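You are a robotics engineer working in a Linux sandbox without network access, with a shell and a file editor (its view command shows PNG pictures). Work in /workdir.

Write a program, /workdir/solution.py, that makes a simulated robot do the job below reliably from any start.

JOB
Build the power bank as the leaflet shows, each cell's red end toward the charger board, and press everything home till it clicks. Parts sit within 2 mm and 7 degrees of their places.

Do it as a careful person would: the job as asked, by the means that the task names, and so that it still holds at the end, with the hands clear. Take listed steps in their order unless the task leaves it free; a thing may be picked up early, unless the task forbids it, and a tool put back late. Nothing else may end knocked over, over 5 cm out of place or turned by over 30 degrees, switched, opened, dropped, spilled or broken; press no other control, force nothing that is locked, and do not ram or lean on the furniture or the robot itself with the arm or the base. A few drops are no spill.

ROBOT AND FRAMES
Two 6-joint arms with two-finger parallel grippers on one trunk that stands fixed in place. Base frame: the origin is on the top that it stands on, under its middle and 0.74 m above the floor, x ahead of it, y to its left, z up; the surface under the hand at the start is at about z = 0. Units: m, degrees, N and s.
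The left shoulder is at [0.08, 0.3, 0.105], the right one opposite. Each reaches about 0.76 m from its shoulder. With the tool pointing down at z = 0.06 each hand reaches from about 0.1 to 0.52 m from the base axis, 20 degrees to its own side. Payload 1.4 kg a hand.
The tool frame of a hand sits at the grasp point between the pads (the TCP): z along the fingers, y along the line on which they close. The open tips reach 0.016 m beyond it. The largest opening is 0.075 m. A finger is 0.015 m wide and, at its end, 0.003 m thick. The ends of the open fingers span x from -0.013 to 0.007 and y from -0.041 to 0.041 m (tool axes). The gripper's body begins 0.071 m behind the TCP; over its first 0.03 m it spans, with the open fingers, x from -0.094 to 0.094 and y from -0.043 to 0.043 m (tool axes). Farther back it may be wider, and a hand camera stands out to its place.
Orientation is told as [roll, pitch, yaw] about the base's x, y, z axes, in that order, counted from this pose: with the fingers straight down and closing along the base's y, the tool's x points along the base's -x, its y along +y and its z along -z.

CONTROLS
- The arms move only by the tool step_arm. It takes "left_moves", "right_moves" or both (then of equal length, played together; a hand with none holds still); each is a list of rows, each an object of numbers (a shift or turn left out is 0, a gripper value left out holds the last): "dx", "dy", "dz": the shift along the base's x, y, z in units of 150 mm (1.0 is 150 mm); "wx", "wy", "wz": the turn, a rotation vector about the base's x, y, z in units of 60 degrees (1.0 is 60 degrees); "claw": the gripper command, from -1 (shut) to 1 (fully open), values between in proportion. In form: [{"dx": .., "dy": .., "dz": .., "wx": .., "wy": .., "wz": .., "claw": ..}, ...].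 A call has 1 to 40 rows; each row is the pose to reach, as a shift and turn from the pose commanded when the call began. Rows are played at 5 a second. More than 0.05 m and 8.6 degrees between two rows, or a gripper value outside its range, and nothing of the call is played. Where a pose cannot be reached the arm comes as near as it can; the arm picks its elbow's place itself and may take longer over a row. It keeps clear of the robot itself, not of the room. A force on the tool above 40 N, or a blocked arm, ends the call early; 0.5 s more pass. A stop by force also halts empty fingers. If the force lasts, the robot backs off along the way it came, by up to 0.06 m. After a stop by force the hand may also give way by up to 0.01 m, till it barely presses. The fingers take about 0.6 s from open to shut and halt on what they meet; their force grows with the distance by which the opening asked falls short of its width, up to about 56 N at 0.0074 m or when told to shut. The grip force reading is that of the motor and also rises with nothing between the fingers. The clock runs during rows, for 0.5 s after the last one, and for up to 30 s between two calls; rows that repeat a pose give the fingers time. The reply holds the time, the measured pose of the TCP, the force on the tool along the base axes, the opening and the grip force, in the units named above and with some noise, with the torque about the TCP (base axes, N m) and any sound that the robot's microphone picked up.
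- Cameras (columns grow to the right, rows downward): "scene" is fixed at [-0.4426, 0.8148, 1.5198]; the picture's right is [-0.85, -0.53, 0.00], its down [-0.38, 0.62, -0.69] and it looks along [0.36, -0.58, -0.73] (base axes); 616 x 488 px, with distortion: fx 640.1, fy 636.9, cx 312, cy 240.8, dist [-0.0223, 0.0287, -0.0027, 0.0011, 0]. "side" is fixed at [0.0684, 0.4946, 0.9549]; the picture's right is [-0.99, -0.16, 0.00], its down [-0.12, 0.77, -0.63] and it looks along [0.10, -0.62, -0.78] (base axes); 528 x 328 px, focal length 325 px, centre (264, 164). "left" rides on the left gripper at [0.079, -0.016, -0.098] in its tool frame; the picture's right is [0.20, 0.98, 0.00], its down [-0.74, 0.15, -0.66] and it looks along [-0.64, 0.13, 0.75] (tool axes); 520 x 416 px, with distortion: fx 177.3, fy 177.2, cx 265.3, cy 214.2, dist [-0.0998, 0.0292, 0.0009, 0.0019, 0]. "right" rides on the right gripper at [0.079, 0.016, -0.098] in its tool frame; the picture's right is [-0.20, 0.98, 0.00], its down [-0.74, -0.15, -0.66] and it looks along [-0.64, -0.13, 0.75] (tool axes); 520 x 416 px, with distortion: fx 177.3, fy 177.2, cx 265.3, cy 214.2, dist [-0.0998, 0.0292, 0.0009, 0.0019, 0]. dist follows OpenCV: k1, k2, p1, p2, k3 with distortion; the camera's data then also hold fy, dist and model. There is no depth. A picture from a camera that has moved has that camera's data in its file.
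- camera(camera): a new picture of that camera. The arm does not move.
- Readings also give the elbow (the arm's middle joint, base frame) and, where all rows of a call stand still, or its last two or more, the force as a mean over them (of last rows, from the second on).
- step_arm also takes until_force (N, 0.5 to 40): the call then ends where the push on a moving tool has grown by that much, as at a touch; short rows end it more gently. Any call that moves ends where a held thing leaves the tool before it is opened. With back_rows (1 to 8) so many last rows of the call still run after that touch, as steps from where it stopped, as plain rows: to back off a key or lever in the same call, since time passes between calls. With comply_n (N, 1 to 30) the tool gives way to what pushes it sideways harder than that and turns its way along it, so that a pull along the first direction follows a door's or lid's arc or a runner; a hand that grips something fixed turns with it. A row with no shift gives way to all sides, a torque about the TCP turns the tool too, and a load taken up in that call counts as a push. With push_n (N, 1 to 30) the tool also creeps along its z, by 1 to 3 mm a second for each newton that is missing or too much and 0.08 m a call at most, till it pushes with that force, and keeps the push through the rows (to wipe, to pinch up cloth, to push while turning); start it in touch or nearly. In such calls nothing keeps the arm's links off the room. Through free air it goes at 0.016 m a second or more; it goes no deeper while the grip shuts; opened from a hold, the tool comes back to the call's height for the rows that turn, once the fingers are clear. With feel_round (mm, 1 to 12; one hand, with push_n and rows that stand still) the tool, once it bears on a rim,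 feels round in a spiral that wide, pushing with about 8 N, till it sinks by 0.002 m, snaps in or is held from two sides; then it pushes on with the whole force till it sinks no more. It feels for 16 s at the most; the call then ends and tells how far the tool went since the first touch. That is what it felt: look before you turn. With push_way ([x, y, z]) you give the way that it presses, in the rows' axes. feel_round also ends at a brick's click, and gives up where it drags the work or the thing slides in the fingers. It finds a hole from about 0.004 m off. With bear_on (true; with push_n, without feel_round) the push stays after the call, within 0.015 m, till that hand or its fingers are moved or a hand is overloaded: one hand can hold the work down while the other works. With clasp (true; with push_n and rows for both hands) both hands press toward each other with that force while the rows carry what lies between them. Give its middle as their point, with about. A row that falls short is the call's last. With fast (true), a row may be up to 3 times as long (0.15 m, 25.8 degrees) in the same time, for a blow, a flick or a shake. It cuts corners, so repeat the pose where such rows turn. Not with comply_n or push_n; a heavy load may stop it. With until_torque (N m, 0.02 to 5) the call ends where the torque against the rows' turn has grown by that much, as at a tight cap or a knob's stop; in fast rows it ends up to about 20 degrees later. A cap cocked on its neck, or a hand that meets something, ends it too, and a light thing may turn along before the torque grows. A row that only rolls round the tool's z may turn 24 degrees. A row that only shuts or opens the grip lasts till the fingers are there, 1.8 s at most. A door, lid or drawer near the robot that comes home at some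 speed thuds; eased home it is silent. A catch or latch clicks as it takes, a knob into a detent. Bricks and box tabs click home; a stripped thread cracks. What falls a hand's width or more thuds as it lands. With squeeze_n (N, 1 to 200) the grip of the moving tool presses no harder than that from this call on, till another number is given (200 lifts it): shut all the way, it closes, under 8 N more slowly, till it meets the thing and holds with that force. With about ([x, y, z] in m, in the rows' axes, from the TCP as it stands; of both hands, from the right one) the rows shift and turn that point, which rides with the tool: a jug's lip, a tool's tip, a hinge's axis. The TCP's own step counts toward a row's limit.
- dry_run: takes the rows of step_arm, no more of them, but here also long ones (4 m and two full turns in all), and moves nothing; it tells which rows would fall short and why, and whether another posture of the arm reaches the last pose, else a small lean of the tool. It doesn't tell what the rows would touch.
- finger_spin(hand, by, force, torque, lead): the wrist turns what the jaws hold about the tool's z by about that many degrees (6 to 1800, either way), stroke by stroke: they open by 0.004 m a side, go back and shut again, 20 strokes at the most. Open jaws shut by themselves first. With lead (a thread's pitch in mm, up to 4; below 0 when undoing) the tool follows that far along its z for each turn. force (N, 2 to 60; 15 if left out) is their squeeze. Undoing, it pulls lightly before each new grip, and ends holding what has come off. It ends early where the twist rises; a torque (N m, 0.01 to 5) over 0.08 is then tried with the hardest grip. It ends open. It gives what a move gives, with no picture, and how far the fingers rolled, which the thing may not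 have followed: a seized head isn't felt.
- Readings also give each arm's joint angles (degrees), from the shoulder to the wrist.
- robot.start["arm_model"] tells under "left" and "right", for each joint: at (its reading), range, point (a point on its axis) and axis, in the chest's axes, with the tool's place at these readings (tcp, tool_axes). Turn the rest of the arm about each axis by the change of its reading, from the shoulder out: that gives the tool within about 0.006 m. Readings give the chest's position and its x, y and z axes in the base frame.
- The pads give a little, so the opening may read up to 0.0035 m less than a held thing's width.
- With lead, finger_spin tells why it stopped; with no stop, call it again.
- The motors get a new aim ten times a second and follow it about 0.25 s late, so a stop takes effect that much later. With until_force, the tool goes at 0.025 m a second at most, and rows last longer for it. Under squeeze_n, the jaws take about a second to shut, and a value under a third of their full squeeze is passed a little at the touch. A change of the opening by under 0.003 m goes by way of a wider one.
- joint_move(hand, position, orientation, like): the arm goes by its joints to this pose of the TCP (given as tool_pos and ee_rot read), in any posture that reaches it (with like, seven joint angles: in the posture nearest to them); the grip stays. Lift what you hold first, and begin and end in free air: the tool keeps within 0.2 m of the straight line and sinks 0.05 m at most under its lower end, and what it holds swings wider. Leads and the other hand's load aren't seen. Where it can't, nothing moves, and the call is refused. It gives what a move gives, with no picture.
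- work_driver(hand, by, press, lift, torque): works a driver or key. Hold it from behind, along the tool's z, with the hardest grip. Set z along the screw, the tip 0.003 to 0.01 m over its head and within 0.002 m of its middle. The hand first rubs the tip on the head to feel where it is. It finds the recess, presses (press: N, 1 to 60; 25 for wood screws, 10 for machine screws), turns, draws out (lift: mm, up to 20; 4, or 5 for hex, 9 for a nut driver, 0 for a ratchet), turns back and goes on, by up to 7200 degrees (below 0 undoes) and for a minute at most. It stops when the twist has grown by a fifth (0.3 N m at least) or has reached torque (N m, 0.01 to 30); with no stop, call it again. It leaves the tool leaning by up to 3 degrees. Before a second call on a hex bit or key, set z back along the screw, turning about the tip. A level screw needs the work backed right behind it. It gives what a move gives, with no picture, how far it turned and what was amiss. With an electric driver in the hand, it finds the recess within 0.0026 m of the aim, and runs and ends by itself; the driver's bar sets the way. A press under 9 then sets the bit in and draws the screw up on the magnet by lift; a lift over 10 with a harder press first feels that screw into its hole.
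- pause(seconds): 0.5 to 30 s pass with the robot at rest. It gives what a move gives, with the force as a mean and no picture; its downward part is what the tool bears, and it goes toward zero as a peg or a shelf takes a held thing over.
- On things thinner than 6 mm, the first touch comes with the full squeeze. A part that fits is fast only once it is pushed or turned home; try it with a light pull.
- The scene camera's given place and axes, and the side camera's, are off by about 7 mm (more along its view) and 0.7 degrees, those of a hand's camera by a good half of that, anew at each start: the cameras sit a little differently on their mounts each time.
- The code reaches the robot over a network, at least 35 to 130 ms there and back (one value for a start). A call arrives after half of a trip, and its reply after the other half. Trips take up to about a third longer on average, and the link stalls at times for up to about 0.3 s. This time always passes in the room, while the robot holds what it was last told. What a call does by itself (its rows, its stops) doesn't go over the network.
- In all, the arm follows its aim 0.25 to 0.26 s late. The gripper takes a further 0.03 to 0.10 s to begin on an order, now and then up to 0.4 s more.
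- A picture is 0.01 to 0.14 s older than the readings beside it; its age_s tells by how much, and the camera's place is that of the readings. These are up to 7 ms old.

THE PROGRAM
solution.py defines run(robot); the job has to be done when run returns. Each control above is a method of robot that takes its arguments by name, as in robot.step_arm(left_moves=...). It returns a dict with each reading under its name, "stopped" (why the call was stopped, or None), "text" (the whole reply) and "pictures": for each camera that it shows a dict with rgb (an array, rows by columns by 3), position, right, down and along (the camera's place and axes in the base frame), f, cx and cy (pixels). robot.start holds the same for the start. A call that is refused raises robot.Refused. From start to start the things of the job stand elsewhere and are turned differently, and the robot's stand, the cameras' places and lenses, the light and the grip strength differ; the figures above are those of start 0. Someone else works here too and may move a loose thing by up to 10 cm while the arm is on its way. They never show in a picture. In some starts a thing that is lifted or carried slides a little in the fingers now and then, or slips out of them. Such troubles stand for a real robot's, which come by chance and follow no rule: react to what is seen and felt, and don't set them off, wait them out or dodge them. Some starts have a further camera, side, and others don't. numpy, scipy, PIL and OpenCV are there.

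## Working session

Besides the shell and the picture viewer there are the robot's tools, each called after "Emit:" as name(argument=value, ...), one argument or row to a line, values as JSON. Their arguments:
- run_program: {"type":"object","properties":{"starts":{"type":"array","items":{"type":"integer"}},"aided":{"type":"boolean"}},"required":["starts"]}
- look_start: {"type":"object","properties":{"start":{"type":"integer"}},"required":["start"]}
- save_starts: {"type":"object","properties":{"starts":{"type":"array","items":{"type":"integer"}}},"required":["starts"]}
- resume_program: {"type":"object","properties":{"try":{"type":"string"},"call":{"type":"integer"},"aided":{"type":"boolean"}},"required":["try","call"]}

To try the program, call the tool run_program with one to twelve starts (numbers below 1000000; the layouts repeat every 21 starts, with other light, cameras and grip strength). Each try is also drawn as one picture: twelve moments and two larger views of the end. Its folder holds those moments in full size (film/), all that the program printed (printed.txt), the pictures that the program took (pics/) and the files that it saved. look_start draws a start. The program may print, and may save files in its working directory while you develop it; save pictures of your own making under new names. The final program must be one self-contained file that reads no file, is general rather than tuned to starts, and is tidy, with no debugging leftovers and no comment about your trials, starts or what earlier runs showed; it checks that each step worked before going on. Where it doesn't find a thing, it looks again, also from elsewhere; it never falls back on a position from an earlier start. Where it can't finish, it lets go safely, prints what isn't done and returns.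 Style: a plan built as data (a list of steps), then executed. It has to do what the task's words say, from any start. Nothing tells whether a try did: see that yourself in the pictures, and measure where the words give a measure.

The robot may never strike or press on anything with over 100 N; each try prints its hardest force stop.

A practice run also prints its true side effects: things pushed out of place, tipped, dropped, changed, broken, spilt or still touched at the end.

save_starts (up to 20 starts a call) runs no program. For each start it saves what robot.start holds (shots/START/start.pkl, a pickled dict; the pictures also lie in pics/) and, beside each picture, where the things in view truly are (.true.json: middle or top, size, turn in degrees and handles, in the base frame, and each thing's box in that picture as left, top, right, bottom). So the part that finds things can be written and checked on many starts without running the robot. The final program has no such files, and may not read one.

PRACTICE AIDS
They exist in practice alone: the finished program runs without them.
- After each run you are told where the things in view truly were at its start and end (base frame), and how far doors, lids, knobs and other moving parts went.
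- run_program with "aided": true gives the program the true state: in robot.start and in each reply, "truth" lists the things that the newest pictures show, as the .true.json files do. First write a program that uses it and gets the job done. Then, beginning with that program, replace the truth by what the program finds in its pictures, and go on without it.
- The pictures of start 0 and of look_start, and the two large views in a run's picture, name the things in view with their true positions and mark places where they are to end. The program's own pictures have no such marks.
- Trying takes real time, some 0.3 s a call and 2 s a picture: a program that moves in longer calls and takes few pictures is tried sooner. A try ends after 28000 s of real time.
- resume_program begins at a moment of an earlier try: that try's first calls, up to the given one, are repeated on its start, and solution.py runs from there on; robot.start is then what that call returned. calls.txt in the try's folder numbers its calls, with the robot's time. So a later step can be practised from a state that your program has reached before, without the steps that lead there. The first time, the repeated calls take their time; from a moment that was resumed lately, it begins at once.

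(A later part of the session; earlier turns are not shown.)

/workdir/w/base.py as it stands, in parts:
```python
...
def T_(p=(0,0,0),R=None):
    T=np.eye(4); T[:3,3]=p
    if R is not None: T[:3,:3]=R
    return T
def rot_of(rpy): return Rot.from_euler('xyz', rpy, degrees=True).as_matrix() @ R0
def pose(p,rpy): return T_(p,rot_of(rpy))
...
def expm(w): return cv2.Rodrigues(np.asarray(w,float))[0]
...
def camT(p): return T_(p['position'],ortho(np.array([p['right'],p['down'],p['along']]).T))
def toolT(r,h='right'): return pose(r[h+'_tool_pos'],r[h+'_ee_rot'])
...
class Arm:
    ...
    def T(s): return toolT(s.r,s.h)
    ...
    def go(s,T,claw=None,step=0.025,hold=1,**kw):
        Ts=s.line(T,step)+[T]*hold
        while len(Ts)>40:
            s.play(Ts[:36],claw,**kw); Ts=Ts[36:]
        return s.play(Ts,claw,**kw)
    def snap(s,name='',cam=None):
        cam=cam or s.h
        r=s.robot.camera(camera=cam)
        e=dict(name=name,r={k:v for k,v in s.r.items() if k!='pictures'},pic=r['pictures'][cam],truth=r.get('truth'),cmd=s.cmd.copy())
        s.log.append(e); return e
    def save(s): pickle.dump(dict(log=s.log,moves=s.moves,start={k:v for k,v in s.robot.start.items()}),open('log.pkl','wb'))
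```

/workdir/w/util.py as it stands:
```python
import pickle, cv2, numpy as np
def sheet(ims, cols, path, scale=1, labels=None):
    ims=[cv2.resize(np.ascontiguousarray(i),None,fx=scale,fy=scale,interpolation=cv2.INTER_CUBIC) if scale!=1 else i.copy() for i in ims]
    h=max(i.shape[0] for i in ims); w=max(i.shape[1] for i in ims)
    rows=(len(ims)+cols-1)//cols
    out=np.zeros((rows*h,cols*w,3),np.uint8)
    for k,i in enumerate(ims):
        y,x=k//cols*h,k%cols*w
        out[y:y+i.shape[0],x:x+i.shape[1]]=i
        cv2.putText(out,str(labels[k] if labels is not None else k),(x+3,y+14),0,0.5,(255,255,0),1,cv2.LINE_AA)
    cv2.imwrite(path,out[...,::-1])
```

View /workdir/w/a.png

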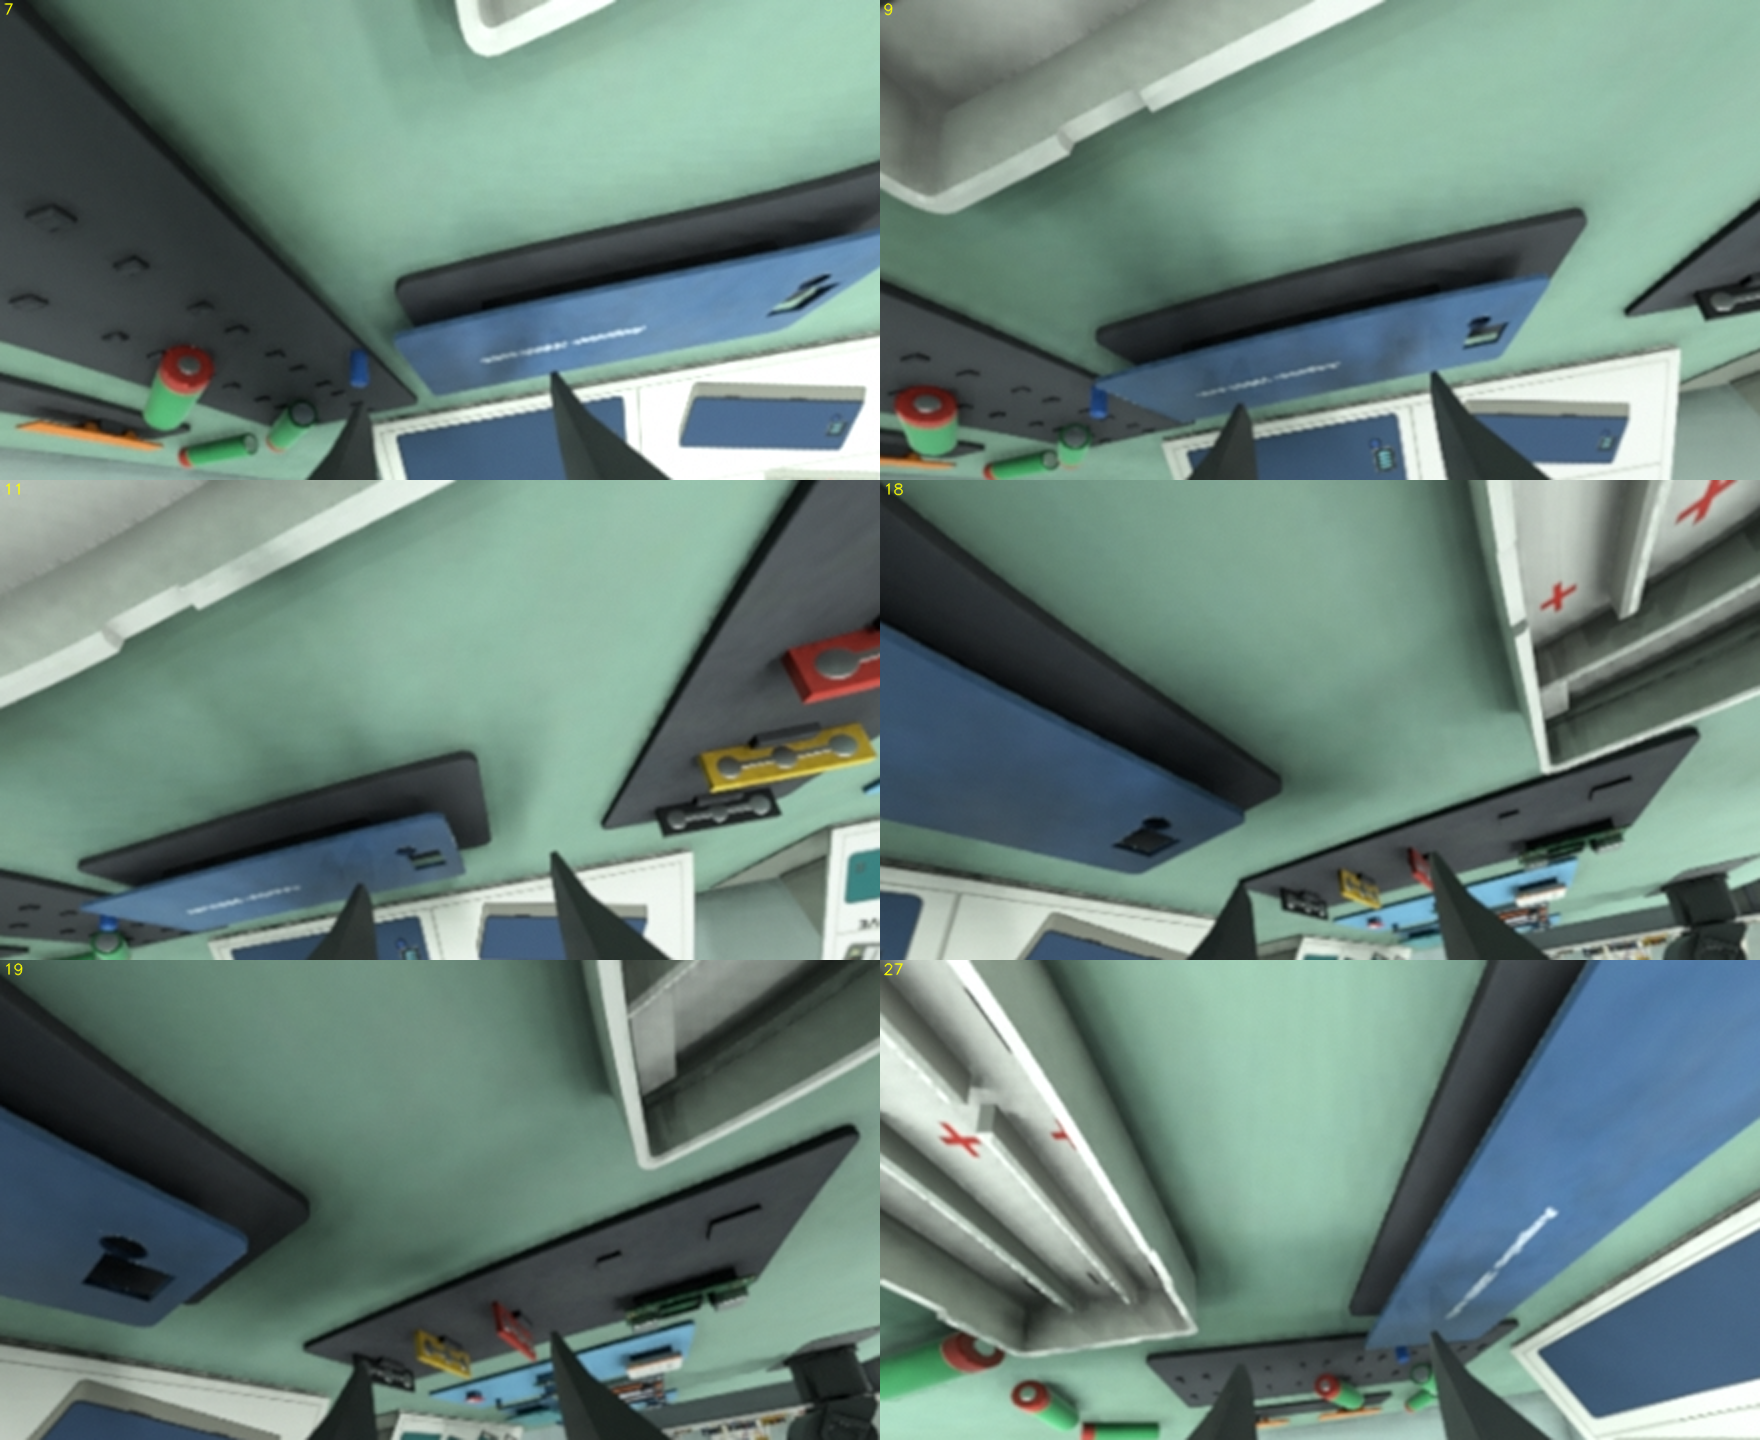

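```bash
cd /workdir; python3 -c "
import sys; sys.path.insert(0,'w')
from util import *
D=pickle.load(open('runs/005_start4/log.pkl','rb')); L=D['log']
ims=[l['pic']['rgb'] for l in L]
ks=(31,32,33,34,35,36)
sheet([ims[k][0:200,130:390] for k in ks],3,'w/a.png',2.5,ks)
"
```

```text
(no output)
```

View /workdir/w/a.png

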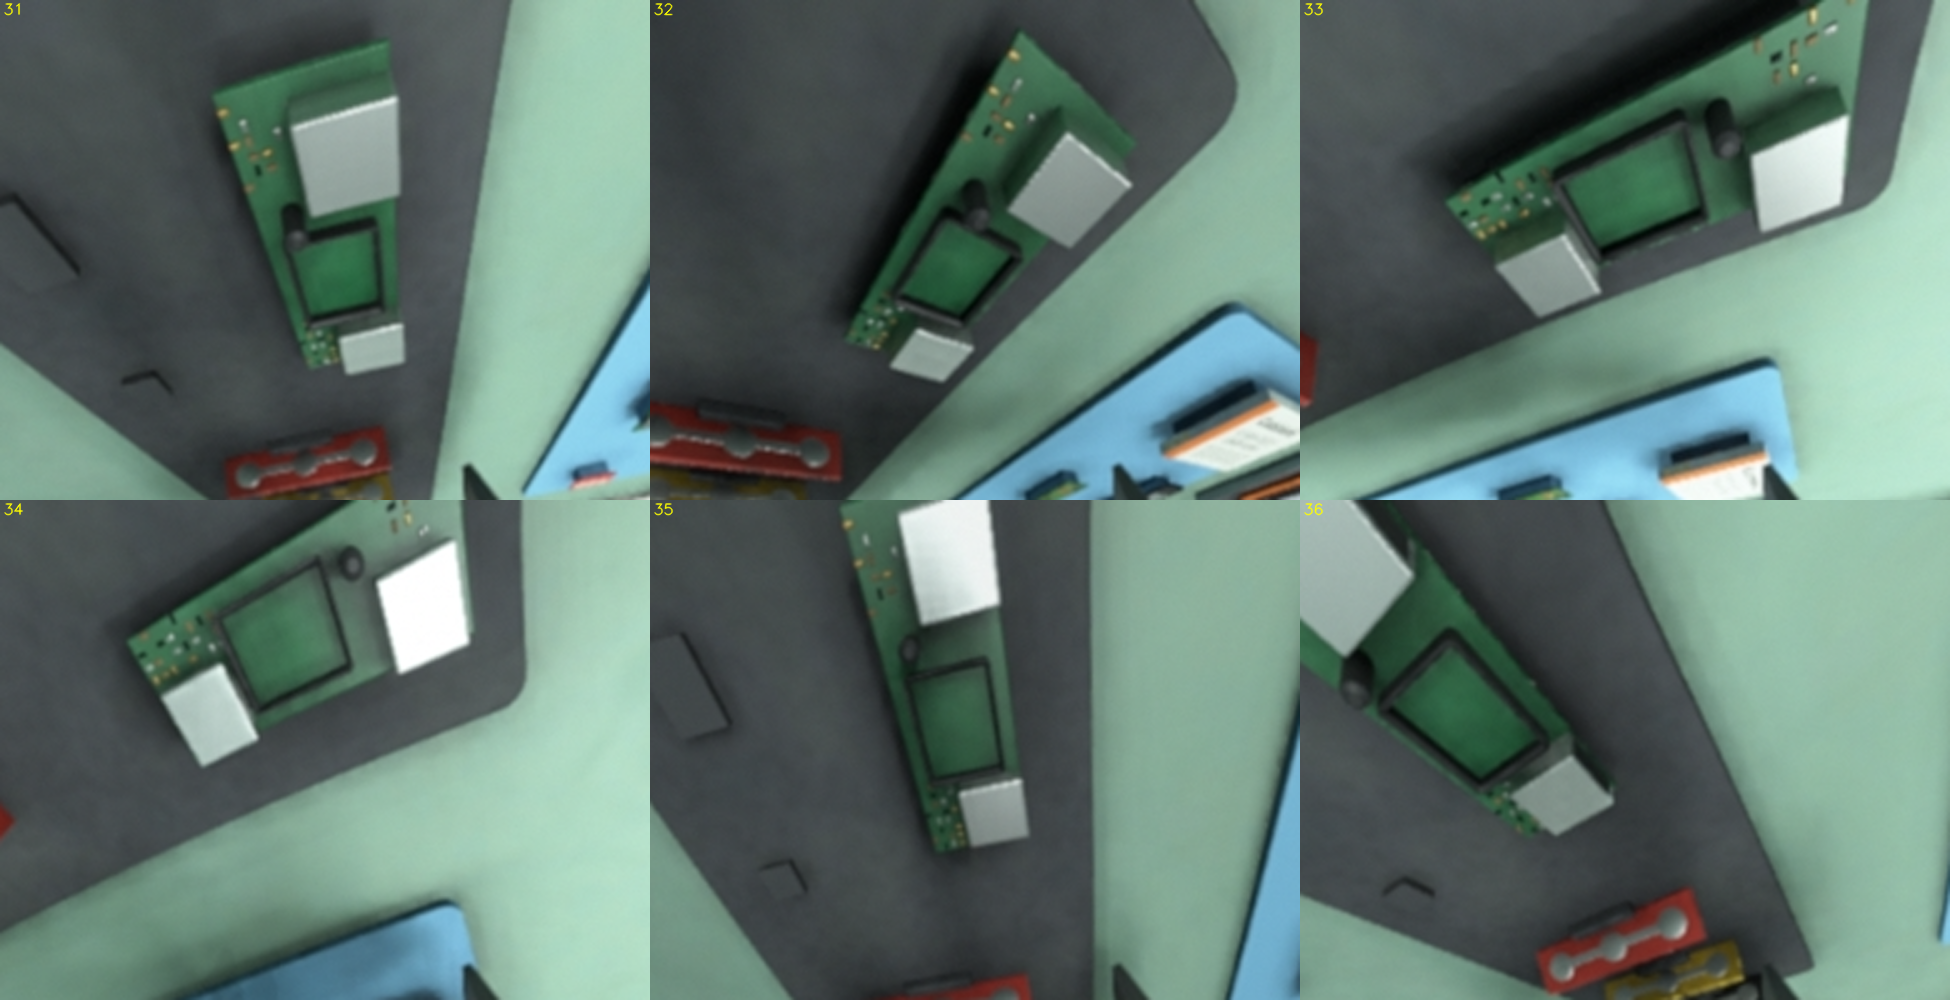

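```bash
cd /workdir; python3 -c "import matplotlib; print(matplotlib.__version__)"; which gcc g++ cc; pip list 2>/dev/null | head -30; python3 -c "
import sys; sys.path.insert(0,'w')
from util import *; from base import *
np.set_printoptions(precision=2,suppress=True,linewidth=160)
D=pickle.load(open('runs/005_start4/log.pkl','rb')); L=D['log']
K=Kin(D['start'])
Tc=np.eye(4)
l=L[0]; print(inv(toolT(l['r']))@camT(l['pic'])*[1,1,1,1000])
for l in L:
    if l['name'].startswith('fric') and l['name']!='fric':
        j=int(l['name'][4])
        qr=np.radians(np.array(l['r']['right_joint angles'])[J])
        qc=K.ik(l['cmd'],qr); qm=K.ik(toolT(l['r']),qr)
        print(j,'%.2f %.2f %.1f'%(np.degrees(qc[j]),np.degrees(qm[j]),np.degrees(qr[j])),np.degrees(qc-qm),l['r']['right_force'])
" | awk 'NR<6 || 1' | cut -c1-110
```

```text
[[  -0.2    -0.74   -0.64   78.01]
 [   0.98   -0.15   -0.13   16.72]
 [  -0.     -0.66    0.75  -99.07]
 [   0.      0.      0.   1000.  ]]
0 -3.26 -3.17 -3.2 [-0.09  0.5  -0.59  0.36  0.52 -0.24] [-3.2, -0.6, -0.4]
0 -3.01 -2.99 -3.0 [-0.02  0.43 -0.48  0.23  0.31 -0.22] [-2.8, -0.2, -0.5]
0 -2.76 -2.90 -2.9 [ 0.14  0.37 -0.42  0.24  0.31 -0.21] [-1.6, -0.3, -0.3]
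0 -2.51 -2.80 -2.8 [ 0.29  0.09 -0.09 -0.02  0.3  -0.21] [-2.7, 0.4, -0.5]
0 -2.26 -2.28 -2.4 [ 0.02  0.13 -0.12  0.08  0.21 -0.23] [-0.3, 0.1, 0.0]
0 -2.01 -2.19 -2.2 [ 0.18  0.14 -0.1   0.06  0.21 -0.22] [-0.4, -0.5, 0.1]
0 -2.26 -2.27 -2.3 [ 0.01  0.14 -0.16  0.11  0.21 -0.14] [0.3, -0.7, 0.1]
0 -2.51 -2.48 -2.5 [-0.03  0.06 -0.06 -0.03  0.3  -0.13] [-0.9, 0.3, 0.0]
0 -2.76 -2.55 -2.6 [-0.21  0.06 -0.05 -0.03  0.3  -0.06] [-1.4, 1.1, -1.0]
0 -3.01 -2.85 -2.9 [-0.16  0.17 -0.21  0.13  0.31 -0.06] [-0.8, 0.4, 0.6]
0 -3.26 -3.09 -3.1 [-0.17  0.16 -0.16  0.08  0.31 -0.02] [-1.3, 0.7, -0.1]
0 -3.51 -3.26 -3.3 [-0.25  0.12 -0.06  0.02  0.31  0.05] [0.6, 0.6, 0.2]
0 -3.76 -3.54 -3.6 [-0.22  0.14 -0.09  0.03  0.31 -0.07] [0.4, -0.2, -0.9]
0 -4.01 -3.82 -3.8 [-0.19  0.13 -0.13  0.07  0.31  0.01] [0.5, 0.0, -0.1]
0 -4.26 -4.21 -4.2 [-0.05  0.17 -0.17  0.08  0.31 -0.  ] [-0.7, 0.7, -0.6]
0 -4.51 -4.21 -4.2 [-0.3   0.17 -0.17  0.08  0.31 -0.  ] [-0.2, -0.5, -1.4]
0 -4.76 -4.51 -4.5 [-0.25  0.14 -0.13  0.07  0.31  0.  ] [-1.0, 0.6, -0.4]
0 -5.01 -4.70 -4.7 [-0.31  0.17 -0.15  0.06  0.31 -0.01] [-0.1, 0.2, -0.2]
0 -4.51 -4.60 -4.6 [ 0.09  0.16 -0.13  0.06  0.31 -0.01] [-1.1, 1.5, 0.1]
0 -4.01 -4.34 -4.4 [ 0.33  0.15 -0.08  0.01  0.31 -0.07] [-0.5, -0.3, -0.8]
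0 -3.51 -3.85 -3.8 [ 0.34  0.13 -0.05  0.    0.31  0.04] [-2.4, 0.1, -0.9]
1 13.40 13.08 13.1 [ 0.2   0.32  0.01 -0.09  0.2   0.  ] [-1.4, 0.9, -0.8]
1 13.65 13.11 13.1 [ 0.22  0.54  0.02 -0.07  0.2   0.02] [-0.5, -0.6, 0.3]
1 13.90 13.48 13.5 [ 0.22  0.42 -0.12 -0.06  0.17  0.02] [-2.3, 0.2, -1.0]
1 14.15 13.62 13.6 [ 0.18  0.53 -0.09 -0.05  0.16 -0.02] [0.1, -0.7, -0.3]
1 14.40 13.76 13.8 [ 0.17  0.64 -0.12  0.01  0.26 -0.03] [-0.3, -0.1, 0.6]
1 14.65 14.46 14.5 [ 0.14  0.19 -0.05 -0.05  0.22 -0.06] [-2.1, -0.9, -0.2]
1 14.40 14.48 14.4 [ 0.2  -0.08  0.01 -0.11  0.31  0.  ] [-1.1, 0.7, -0.6]
1 14.15 14.45 14.4 [ 0.14 -0.3  -0.02 -0.09  0.22 -0.06] [-2.0, 0.6, -0.7]
1 13.90 14.39 14.4 [ 0.11 -0.5  -0.07  0.1   0.23  0.  ] [0.7, -1.2, -0.2]
1 13.65 14.42 14.4 [ 0.12 -0.77 -0.05  0.1   0.23 -0.08] [1.0, 0.2, -0.7]
1 13.40 14.15 14.2 [ 0.06 -0.75 -0.11  0.09  0.24 -0.04] [1.8, -1.0, -0.6]
1 13.15 14.12 14.2 [ 0.04 -0.97 -0.12  0.08  0.24 -0.06] [0.2, 0.0, -1.2]
1 12.90 13.96 13.9 [ 0.04 -1.06 -0.05  0.04  0.25 -0.06] [0.7, -0.5, -1.2]
1 12.65 13.59 13.5 [ 0.08 -0.94  0.01  0.02  0.18 -0.12] [-0.2, -0.6, -0.7]
1 12.40 13.08 13.1 [ 0.08 -0.68 -0.04  0.06  0.21 -0.02] [0.6, -0.2, -0.4]
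1 12.15 13.03 13.1 [ 0.07 -0.88 -0.08  0.05  0.21 -0.03] [-0.1, -0.5, -0.5]
1 11.90 12.69 12.6 [ 0.16 -0.79  0.04 -0.01  0.23 -0.04] [1.2, 0.0, -0.9]
1 11.65 12.42 12.4 [ 0.2  -0.78 -0.08  0.14  0.25 -0.  ] [2.0, -0.2, -0.1]
1 12.15 12.33 12.3 [-0.   -0.18 -0.06  0.14  0.05 -0.1 ] [0.7, 0.4, 0.2]
1 12.65 12.35 12.4 [ 0.1   0.3  -0.08  0.07  0.15 -0.1 ] [-1.8, -0.1, -0.3]
1 13.15 12.81 12.9 [ 0.02  0.34 -0.09  0.05  0.02 -0.08] [-2.6, -0.4, -1.1]
2 105.07 104.94 104.8 [ 0.07  0.32  0.14  0.08  0.12 -0.03] [-0.9, -1.1, -0.5]
2 105.32 105.15 105.2 [ 0.16  0.23  0.18 -0.01  0.09 -0.04] [-1.5, 0.1, 0.2]
2 105.57 105.34 105.3 [ 0.07  0.29  0.23  0.12  0.09 -0.03] [1.3, 0.4, 0.8]
2 105.82 105.53 105.5 [ 0.04  0.28  0.29  0.12  0.08 -0.06] [0.3, -0.3, 0.7]
2 106.07 105.78 105.7 [ 0.04  0.3   0.29  0.15  0.07 -0.06] [-0.2, -0.7, 0.7]
2 106.32 105.90 105.9 [0.22 0.2  0.42 0.07 0.15 0.02] [0.7, 0.4, 1.2]
2 106.07 105.91 105.9 [ 0.06  0.18  0.17  0.09  0.05 -0.04] [0.0, 0.2, 0.7]
2 105.82 105.90 105.9 [ 0.22  0.2  -0.08  0.07  0.15  0.02] [0.4, 0.2, 1.1]
2 105.57 105.90 105.9 [ 0.16  0.18 -0.32  0.09  0.15 -0.04] [-1.2, -0.4, 0.0]
2 105.32 105.89 105.8 [ 0.02  0.17 -0.57  0.19  0.06 -0.08] [1.0, -0.4, -0.1]
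2 105.07 105.89 105.8 [ 0.01  0.17 -0.82  0.2   0.06 -0.09] [-1.2, -1.1, -0.4]
2 104.82 105.09 105.1 [ 0.    0.05 -0.26  0.01  0.09 -0.1 ] [-2.8, 0.8, -1.0]
2 104.57 104.89 104.8 [ 0.21  0.13 -0.32 -0.07  0.1   0.01] [-3.7, 1.0, -0.9]
2 104.32 104.66 104.7 [ 0.16  0.04 -0.33 -0.02  0.11 -0.04] [-0.8, -0.6, -0.3]
2 104.07 104.71 104.7 [ 0.01  0.14 -0.64  0.05  0.02 -0.09] [-1.8, 0.6, -1.6]
2 103.82 104.48 104.4 [ 0.04  0.1  -0.66  0.06  0.03 -0.06] [-1.0, 0.6, -0.1]
2 103.57 104.01 104.0 [ 0.08  0.14 -0.43 -0.06  0.05 -0.02] [0.4, -0.1, -0.4]
2 103.32 103.68 103.7 [ 0.04  0.02 -0.36 -0.06  0.07 -0.06] [-4.5, 0.4, -1.3]
2 103.82 103.79 103.7 [ 0.04  0.15  0.04  0.11  0.08 -0.06] [0.6, -0.1, 0.5]
2 104.32 104.26 104.2 [ 0.02  0.13  0.06  0.1   0.15 -0.08] [-0.5, 0.3, 1.1]
2 104.82 104.62 104.6 [ 0.01  0.12  0.21  0.08  0.02 -0.09] [-1.0, -0.9, -0.2]
3 62.52 62.22 62.2 [-0.    0.1   0.2   0.3   0.01 -0.1 ] [1.1, 0.2, -0.7]
3 63.02 62.73 62.8 [ 0.14  0.11  0.19  0.29  0.18 -0.06] [0.5, 0.2, 0.6]
3 63.52 63.23 63.2 [ 0.04  0.08  0.23  0.29  0.05 -0.06] [-0.6, -0.5, -0.1]
3 64.02 63.61 63.7 [ 0.14  0.13  0.15  0.41  0.12 -0.06] [-1.1, 0.1, -0.4]
3 64.52 64.03 64.0 [0.   0.09 0.21 0.49 0.1  0.  ] [1.9, -1.1, 0.3]
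3 65.02 64.44 64.5 [ 0.06  0.13  0.07  0.58  0.17 -0.14] [1.0, 0.2, 1.4]
3 64.52 64.42 64.5 [-0.01  0.09  0.1   0.1   0.07 -0.11] [-1.0, -0.2, -0.5]
3 64.02 64.25 64.3 [ 0.07  0.08  0.14 -0.23  0.08 -0.13] [-0.8, 0.2, -0.2]
3 63.52 63.54 63.6 [ 0.02  0.11  0.11 -0.02  0.02 -0.08] [-0.2, 0.0, 0.5]
3 63.02 63.51 63.6 [ 0.01  0.06  0.13 -0.49  0.02 -0.09] [-2.0, -0.2, 0.5]
3 62.52 62.64 62.7 [ 0.    0.06  0.16 -0.12 -0.02 -0.1 ] [1.6, -0.5, 1.0]
3 62.02 62.45 62.5 [ 0.1  -0.04  0.16 -0.42  0.08 -0.1 ] [-0.4, 1.1, -0.1]
3 61.52 61.87 61.9 [ 0.04  0.    0.15 -0.35  0.02 -0.06] [1.2, 0.3, 0.1]
3 61.02 61.48 61.5 [ 0.12 -0.03  0.18 -0.45  0.04 -0.08] [-1.3, -0.2, -0.2]
3 60.52 60.86 60.9 [ 0.11 -0.05  0.19 -0.33 -0.02 -0.09] [-0.7, -0.9, -0.1]
3 60.02 60.34 60.4 [-0.01  0.05  0.08 -0.32  0.01 -0.11] [-1.0, -0.3, 0.6]
3 59.52 60.09 60.1 [ 0.02  0.    0.17 -0.57  0.03 -0.08] [-1.8, 0.2, -0.4]
3 59.02 59.69 59.7 [-0.01 -0.06  0.24 -0.67 -0.05 -0.11] [2.0, -0.1, 0.3]
3 60.02 59.56 59.6 [-0.01  0.    0.15  0.46 -0.05 -0.11] [1.2, -0.7, 0.2]
3 61.02 60.73 60.8 [-0.02  0.    0.11  0.29 -0.02 -0.13] [1.2, -0.8, 0.2]
3 62.02 61.34 61.4 [ 0.15  0.01  0.11  0.69  0.05 -0.15] [1.5, -0.3, 0.2]
4 90.50 90.07 90.0 [ 0.06  0.02  0.08  0.4   0.43 -0.04] [-0.5, 0.9, 0.1]
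4 91.00 90.58 90.6 [-0.05 -0.02  0.12  0.23  0.42 -0.05] [-2.0, 0.1, -0.1]
4 91.50 90.78 90.8 [0.11 0.   0.12 0.23 0.72 0.01] [0.3, -0.1, 1.2]
4 92.00 91.59 91.6 [-0.08 -0.02  0.12  0.2   0.41 -0.08] [-1.4, -0.6, 0.3]
4 92.50 91.89 91.9 [ 0.01 -0.02  0.15  0.18  0.62  0.01] [-0.7, 0.0, -0.1]
4 93.00 92.39 92.4 [-0.07  0.03  0.06  0.26  0.62 -0.07] [0.3, -0.1, -0.7]
4 92.50 92.29 92.3 [-0.01 -0.05  0.14  0.14  0.21 -0.1 ] [-2.0, -1.1, 1.1]
4 92.00 92.09 92.1 [-0.05 -0.03  0.17  0.19 -0.08 -0.14] [0.8, 0.3, 0.4]
4 91.50 91.99 92.0 [-0.01 -0.02  0.15  0.19 -0.48 -0.11] [1.3, 0.0, -0.1]
4 91.00 91.59 91.5 [-0.11  0.    0.11  0.18 -0.59 -0.2 ] [-0.4, -0.3, -0.1]
4 90.50 91.09 91.1 [ 0.01 -0.06  0.17  0.15 -0.59 -0.09] [0.2, -0.4, 0.0]
4 90.00 90.59 90.6 [-0.07  0.02  0.06  0.16 -0.59 -0.17] [-0.3, 0.1, -0.6]
4 89.50 90.19 90.1 [-0.06 -0.01  0.09  0.13 -0.69 -0.16] [-0.3, 0.4, -0.1]
4 89.00 89.69 89.7 [-0.07 -0.    0.13  0.16 -0.68 -0.17] [0.5, 0.5, 0.0]
4 88.50 89.19 89.2 [-0.07 -0.04  0.13  0.17 -0.68 -0.07] [0.7, -0.2, 0.6]
4 88.00 88.79 88.8 [-0.12 -0.06  0.19  0.1  -0.78 -0.12] [0.4, 0.0, -0.3]
4 87.50 88.29 88.3 [-0.11 -0.07  0.17  0.1  -0.79 -0.11] [-0.2, 0.1, -0.3]
4 87.00 87.58 87.5 [ 0.09  0.02  0.08  0.16 -0.58 -0.11] [-1.2, 0.0, 0.4]
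4 88.00 87.79 87.8 [-0.03 -0.03  0.16  0.04  0.21 -0.13] [-0.9, -0.2, -0.9]
4 89.00 88.48 88.5 [-0.   -0.01  0.17  0.16  0.52 -0.1 ] [2.0, -0.3, 0.5]
4 90.00 89.29 89.2 [ 0.04 -0.01  0.08  0.18  0.72 -0.15] [0.5, -0.6, 0.3]
5 -3.01 -3.32 -3.4 [0.01 0.02 0.05 0.2  0.62 0.31] [1.2, 0.5, 0.5]
5 -2.51 -3.06 -3.1 [-0.05 -0.06  0.14  0.1   0.41  0.55] [1.1, -0.9, 0.4]
5 -2.01 -2.41 -2.4 [-0.1  -0.03  0.1   0.12  0.21  0.4 ] [-0.4, 0.3, -0.2]
5 -1.51 -1.71 -1.8 [-0.1   0.02  0.06  0.12  0.21  0.2 ] [-0.3, -0.3, 0.3]
5 -1.01 -1.75 -1.8 [-0.06  0.02  0.06  0.12  0.21  0.74] [-0.5, 0.9, -0.5]
5 -0.51 -1.02 -1.1 [-0.09 -0.07  0.16 -0.09  0.2   0.51] [-1.2, 0.9, 0.4]
5 -1.01 -1.02 -1.1 [ 0.01 -0.1   0.19 -0.1   0.2   0.01] [-0.5, -0.7, 0.3]
5 -1.51 -1.40 -1.4 [ 0.09 -0.07  0.11  0.06  0.3  -0.11] [0.0, 0.1, 0.4]
5 -2.01 -1.47 -1.5 [ 0.06 -0.05  0.08  0.06  0.3  -0.54] [1.1, 0.3, 1.2]
5 -2.51 -2.13 -2.1 [ 0.12 -0.02  0.12 -0.    0.3  -0.38] [0.7, 0.2, 0.2]
5 -3.01 -2.72 -2.8 [ 0.11 -0.03  0.1   0.01  0.3  -0.29] [0.3, 0.3, 0.4]
5 -3.51 -3.42 -3.4 [ 0.11 -0.05  0.08  0.05  0.31 -0.09] [1.3, 0.1, 1.3]
5 -4.01 -3.78 -3.8 [-0.03 -0.04  0.05  0.08  0.31 -0.23] [-1.0, -0.2, 0.4]
5 -4.51 -3.99 -4.0 [ 0.08 -0.03  0.03  0.08  0.31 -0.52] [1.0, -0.4, 0.4]
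5 -5.01 -4.56 -4.6 [ 0.05 -0.04  0.09  0.02  0.31 -0.45] [-0.3, -0.1, 0.3]
5 -5.51 -4.91 -4.9 [-0.1  -0.02  0.06  0.15  0.12 -0.6 ] [0.9, -0.8, 0.5]
5 -6.01 -5.48 -5.6 [-0.03 -0.02  0.06  0.15  0.12 -0.53] [0.9, -0.2, 0.3]
5 -6.51 -6.13 -6.2 [ 0.02  0.03  0.05  0.11  0.12 -0.38] [0.0, 0.4, -0.1]
5 -5.51 -5.98 -6.1 [0.06 0.05 0.03 0.12 0.12 0.46] [0.2, 0.7, -0.3]
5 -4.51 -5.12 -5.2 [ 0.11 -0.06  0.11  0.03  0.11  0.61] [0.1, 0.9, -0.5]
5 -3.51 -3.96 -4.1 [ 0.05  0.03 -0.    0.16  0.11  0.45] [0.6, -0.4, 0.9]Traceback (most recent call last):
  File "<string>", line 1, in <module>
    import matplotlib; print(matplotlib.__version__)
    ^^^^^^^^^^^^^^^^^
ModuleNotFoundError: No module named 'matplotlib'
which: no gcc in (/usr/local/sbin:/usr/local/bin:/usr/sbin:/usr/bin:/sbin:/bin)
which: no g++ in (/usr/local/sbin:/usr/local/bin:/usr/sbin:/usr/bin:/sbin:/bin)
which: no cc in (/usr/local/sbin:/usr/local/bin:/usr/sbin:/usr/bin:/sbin:/bin)
```

```bash
cd /workdir
cat > solution.py <<'EOF'
import sys; sys.path.insert(0,'/workdir/w')
from base import *
def run(robot):
    a=Arm(robot)
    CAM=np.array([0.079,0.016,-0.098])
    TR={}
    def upd(tr):
        for t in tr or []: TR[t['name']]=t
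    upd(robot.start['truth'])
    rng=np.random.default_rng(1)
    def look(name,off,h,back,pitch,yaw,roll=0):
        t=TR[name]; th=np.radians(t['yaw'])
        p=np.array(t['centre'])+expm([0,0,th])@np.array([off[0],off[1],0]); y=np.radians(yaw)
        c=np.array([p[0]-back*np.cos(y),p[1]-back*np.sin(y),h])
        R=rot_of([roll,pitch,yaw]); T=T_(c-R@CAM,R)
        if T[2,3]<0.05: T[2,3]=0.05
        a.go(T,hold=2); e=a.snap(name); upd(e['truth'])
    try:
        a.go(pose([0.3,-0.32,0.12],[0,0,0]))
        for c in (1,0.5,0,-0.5,-1,1):
            a.go(a.cmd,claw=c,hold=5); a.snap('finger')
        S='white bank shell'
        look(S,(0,0),0.16,0.05,0,0)
        for k in range(30):
            look(S,(rng.uniform(-0.05,0.05),0),rng.uniform(0.15,0.2),rng.uniform(0.0,0.05),rng.uniform(-15,20),[-80,-40,0,40,80,40,0,-40][k%8]+rng.uniform(-10,10),rng.uniform(-12,12))
        if abs(TR[S]['centre'][1]+0.251)<0.06 and abs(TR['level display']['centre'][0]-0.38)<0.02:
            for x in (0.07,0.03,0,-0.04,-0.075): look(S,(x,0),0.085,0.04,-35,0)
            for x in (-0.075,-0.04,0,0.07): look(S,(x,0),0.125,0.0,-10,0)
            for x,yw in ((0.06,50),(0,80),(-0.07,80),(-0.07,50)): look(S,(x,0),0.085,0.04,-35,yw)
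            for x,yw in ((-0.07,80),(-0.07,40),(-0.07,0),(-0.07,-60)): look(S,(x,0),0.115,0.0,-15,yw)
            for x,yw in ((-0.075,-50),(-0.075,-80),(0,-80),(0.07,-80)): look(S,(x,0),0.085,0.04,-35,yw)
            look(S,(0,0),0.16,0.05,0,0)
            for n in ('level display','blue button cap'):
                for yw,b in ((-30,0.04),(0,0.04),(0,0.08),(40,0.04),(80,0.04)): look(n,(0,0),0.07,b,-42,yw)
                look(n,(0,0),0.115,0.0,-15,20)
            for n in ('red contact strip','yellow contact strip','black contact strip'):
                for yw in (0,60): look(n,(0,0),0.07,0.05,-42,yw)
            for x in (-0.07,0,0.07): look('blue bank lid',(x,0),0.055,0.1,-50,0)
            look('blue bank lid',(-0.07,0),0.115,0.0,-15,20)
            look('blue bank lid',(-0.08,0),0.055,0.07,-50,-50)
            for yw in (-30,-70): look('orange cell strap',(0,0),0.055,0.1,-50,yw)
        a.go(pose([0.3,-0.32,0.12],[0,0,0]))
    finally:
        a.save()
EOF
```

```text
(no output)
```

Emit:
run_program(
  starts=[12,13,5],
  aided=true,
)

```text
start 12: the program ran to its end; ended at 216 s after 170 calls; force stops 0; side effects: none; picture: runs/006_start12/film.png
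truly, at the start (base frame, m): white bank shell middle [0.286, -0.251, 0.012], turned -81.0 degrees; red contact strip middle [0.36, -0.076, 0.014], turned -3.0 degrees; yellow contact strip middle [0.406, -0.078, 0.014], turned -3.0 degrees; black contact strip middle [0.452, -0.08, 0.014], turned -3.0 degrees; charger board middle [0.276, -0.046, 0.018], turned -93.0 degrees; level display middle [0.38, -0.15, 0.008], turned -166.0 degrees; blue button cap middle [0.337, -0.088, 0.013], turned 157.0 degrees; round green cell middle [0.299, -0.641, 0.009], turned 11.0 degrees; round green cell middle [0.295, -0.455, 0.014], turned 84.0 degrees; round green cell middle [0.476, -0.305, 0.009], turned -95.0 degrees; round green cell middle [0.141, -0.465, 0.009], turned 168.0 degrees; round green cell middle [0.177, -0.337, 0.009], turned -68.0 degrees; round green cell middle [0.441, -0.504, 0.016], turned 83.0 degrees; orange cell strap middle [0.199, -0.576, 0.013], turned -89.0 degrees; orange cell strap middle [0.299, -0.574, 0.013], turned -89.0 degrees; blue bank lid middle [0.401, -0.282, 0.019], turned -86.0 degrees
truly, at the end (base frame, m): white bank shell middle [0.286, -0.251, 0.012], turned -81.0 degrees; red contact strip middle [0.36, -0.076, 0.014], turned -3.0 degrees; yellow contact strip middle [0.406, -0.078, 0.014], turned -3.0 degrees; black contact strip middle [0.452, -0.08, 0.014], turned -3.0 degrees; charger board middle [0.276, -0.046, 0.018], turned -93.0 degrees; level display middle [0.38, -0.15, 0.008], turned -166.0 degrees; blue button cap middle [0.337, -0.088, 0.013], turned 157.0 degrees; round green cell middle [0.299, -0.641, 0.009], turned 11.0 degrees; round green cell middle [0.295, -0.455, 0.014], turned 84.0 degrees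; round green cell middle [0.476, -0.305, 0.009], turned -95.0 degrees; round green cell middle [0.141, -0.465, 0.009], turned 168.0 degrees; round green cell middle [0.177, -0.337, 0.009], turned -68.0 degrees; round green cell middle [0.441, -0.504, 0.016], turned 83.0 degrees; orange cell strap middle [0.199, -0.576, 0.013], turned -89.0 degrees; orange cell strap middle [0.299, -0.574, 0.013], turned -89.0 degrees; blue bank lid middle [0.401, -0.282, 0.019], turned -86.0 degrees

start 13: the program ran to its end; ended at 97 s after 76 calls; force stops 0; side effects: none; picture: runs/006_start13/film.png
truly, at the start (base frame, m): white bank shell middle [0.283, -0.328, 0.012], turned -91.0 degrees; red contact strip middle [0.295, -0.105, 0.014], turned -3.0 degrees; yellow contact strip middle [0.341, -0.108, 0.014], turned -3.0 degrees; black contact strip middle [0.387, -0.11, 0.014], turned -3.0 degrees; charger board middle [0.21, -0.076, 0.018], turned -93.0 degrees; level display middle [0.467, -0.174, 0.008], turned -168.0 degrees; blue button cap middle [0.269, -0.064, 0.013], turned 83.0 degrees; round green cell middle [0.191, -0.313, 0.009], turned 24.0 degrees; round green cell middle [0.237, -0.47, 0.014], turned 33.0 degrees; round green cell middle [0.208, -0.688, 0.009], turned -17.0 degrees; round green cell middle [0.481, -0.649, 0.009], turned 89.0 degrees; round green cell middle [0.353, -0.692, 0.009], turned 98.0 degrees; round green cell middle [0.29, -0.663, 0.009], turned -175.0 degrees; orange cell strap middle [0.254, -0.604, 0.013], turned -89.0 degrees; orange cell strap middle [0.354, -0.602, 0.013], turned -89.0 degrees; blue bank lid middle [0.393, -0.314, 0.019], turned -80.0 degrees
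truly, at the end (base frame, m): white bank shell middle [0.283, -0.328, 0.012], turned -91.0 degrees; red contact strip middle [0.295, -0.105, 0.014], turned -3.0 degrees; yellow contact strip middle [0.341, -0.108, 0.014], turned -3.0 degrees; black contact strip middle [0.387, -0.11, 0.014], turned -3.0 degrees; charger board middle [0.21, -0.076, 0.018], turned -93.0 degrees; level display middle [0.467, -0.174, 0.008], turned -168.0 degrees; blue button cap middle [0.269, -0.064, 0.013], turned 83.0 degrees; round green cell middle [0.191, -0.313, 0.009], turned 24.0 degrees; round green cell middle [0.237, -0.47, 0.014], turned 33.0 degrees; round green cell middle [0.208, -0.688, 0.009], turned -17.0 degrees; round green cell middle [0.481, -0.649, 0.009], turned 89.0 degrees; round green cell middle [0.353, -0.692, 0.009], turned 98.0 degrees; round green cell middle [0.29, -0.663, 0.009], turned -175.0 degrees; orange cell strap middle [0.254, -0.604, 0.013], turned -89.0 degrees; orange cell strap middle [0.354, -0.602, 0.013], turned -89.0 degrees; blue bank lid middle [0.393, -0.314, 0.019], turned -80.0 degrees

start 5: the program ran to its end; ended at 102 s after 76 calls; force stops 0; side effects: none; picture: runs/006_start5/film.png
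truly, at the start (base frame, m): white bank shell middle [0.293, -0.294, 0.012], turned -91.0 degrees; red contact strip middle [0.385, -0.104, 0.014], turned 11.0 degrees; yellow contact strip middle [0.43, -0.095, 0.014], turned 11.0 degrees; black contact strip middle [0.475, -0.086, 0.014], turned 11.0 degrees; charger board middle [0.296, -0.096, 0.018], turned -79.0 degrees; level display middle [0.138, -0.313, 0.008], turned -127.0 degrees; round green cell middle [0.192, -0.414, 0.009], turned 164.0 degrees; round green cell middle [0.383, -0.485, 0.014], turned -81.0 degrees; round green cell middle [0.095, -0.458, 0.009], turned 130.0 degrees; round green cell middle [0.179, -0.251, 0.009], turned -123.0 degrees; round green cell middle [0.27, -0.7, 0.009], turned -165.0 degrees; round green cell middle [0.479, -0.605, 0.009], turned 91.0 degrees; orange cell strap middle [0.17, -0.617, 0.013], turned -101.0 degrees; orange cell strap middle [0.268, -0.635, 0.013], turned -101.0 degrees; blue bank lid middle [0.407, -0.325, 0.019], turned -98.0 degrees; teal back cover middle [0.42, 0.24, 0.018], turned -90.0 degrees
truly, at the end (base frame, m): white bank shell middle [0.293, -0.294, 0.012], turned -91.0 degrees; red contact strip middle [0.385, -0.104, 0.014], turned 11.0 degrees; yellow contact strip middle [0.43, -0.095, 0.014], turned 11.0 degrees; black contact strip middle [0.475, -0.086, 0.014], turned 11.0 degrees; charger board middle [0.296, -0.096, 0.018], turned -79.0 degrees; level display middle [0.138, -0.313, 0.008], turned -127.0 degrees; blue button cap middle [0.483, -0.305, 0.008], turned 37.0 degrees; round green cell middle [0.192, -0.414, 0.009], turned 164.0 degrees; round green cell middle [0.383, -0.485, 0.014], turned -81.0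 degrees; round green cell middle [0.095, -0.458, 0.009], turned 130.0 degrees; round green cell middle [0.179, -0.251, 0.009], turned -123.0 degrees; round green cell middle [0.27, -0.7, 0.009], turned -165.0 degrees; round green cell middle [0.479, -0.605, 0.009], turned 91.0 degrees; orange cell strap middle [0.17, -0.617, 0.013], turned -101.0 degrees; orange cell strap middle [0.268, -0.635, 0.013], turned -101.0 degrees; blue bank lid middle [0.407, -0.325, 0.019], turned -98.0 degrees
```

```bash
cd /workdir; python3 -c "
import sys; sys.path.insert(0,'w')
from util import *
D=pickle.load(open('runs/006_start12/log.pkl','rb')); L=D['log']
print([(k,l['name'][:8]) for k,l in enumerate(L) if k==0 or L[k-1]['name']!=l['name']],len(L))
ims=[l['pic']['rgb'] for l in L]
ks=(39,41,48,49,50,54)
sheet([ims[k][0:220,100:420] for k in ks],3,'w/a.png',2,ks)
ks=(60,61,62,63,64,66,67,69,71,72,73,76)
sheet([ims[k][0:130,180:340] for k in ks],4,'w/b.png',2.8,ks)
"
```

```text
[(0, 'finger'), (6, 'white ba'), (59, 'level di'), (65, 'blue but'), (71, 'red cont'), (73, 'yellow c'), (75, 'black co'), (77, 'blue ban'), (82, 'orange c')] 84
```

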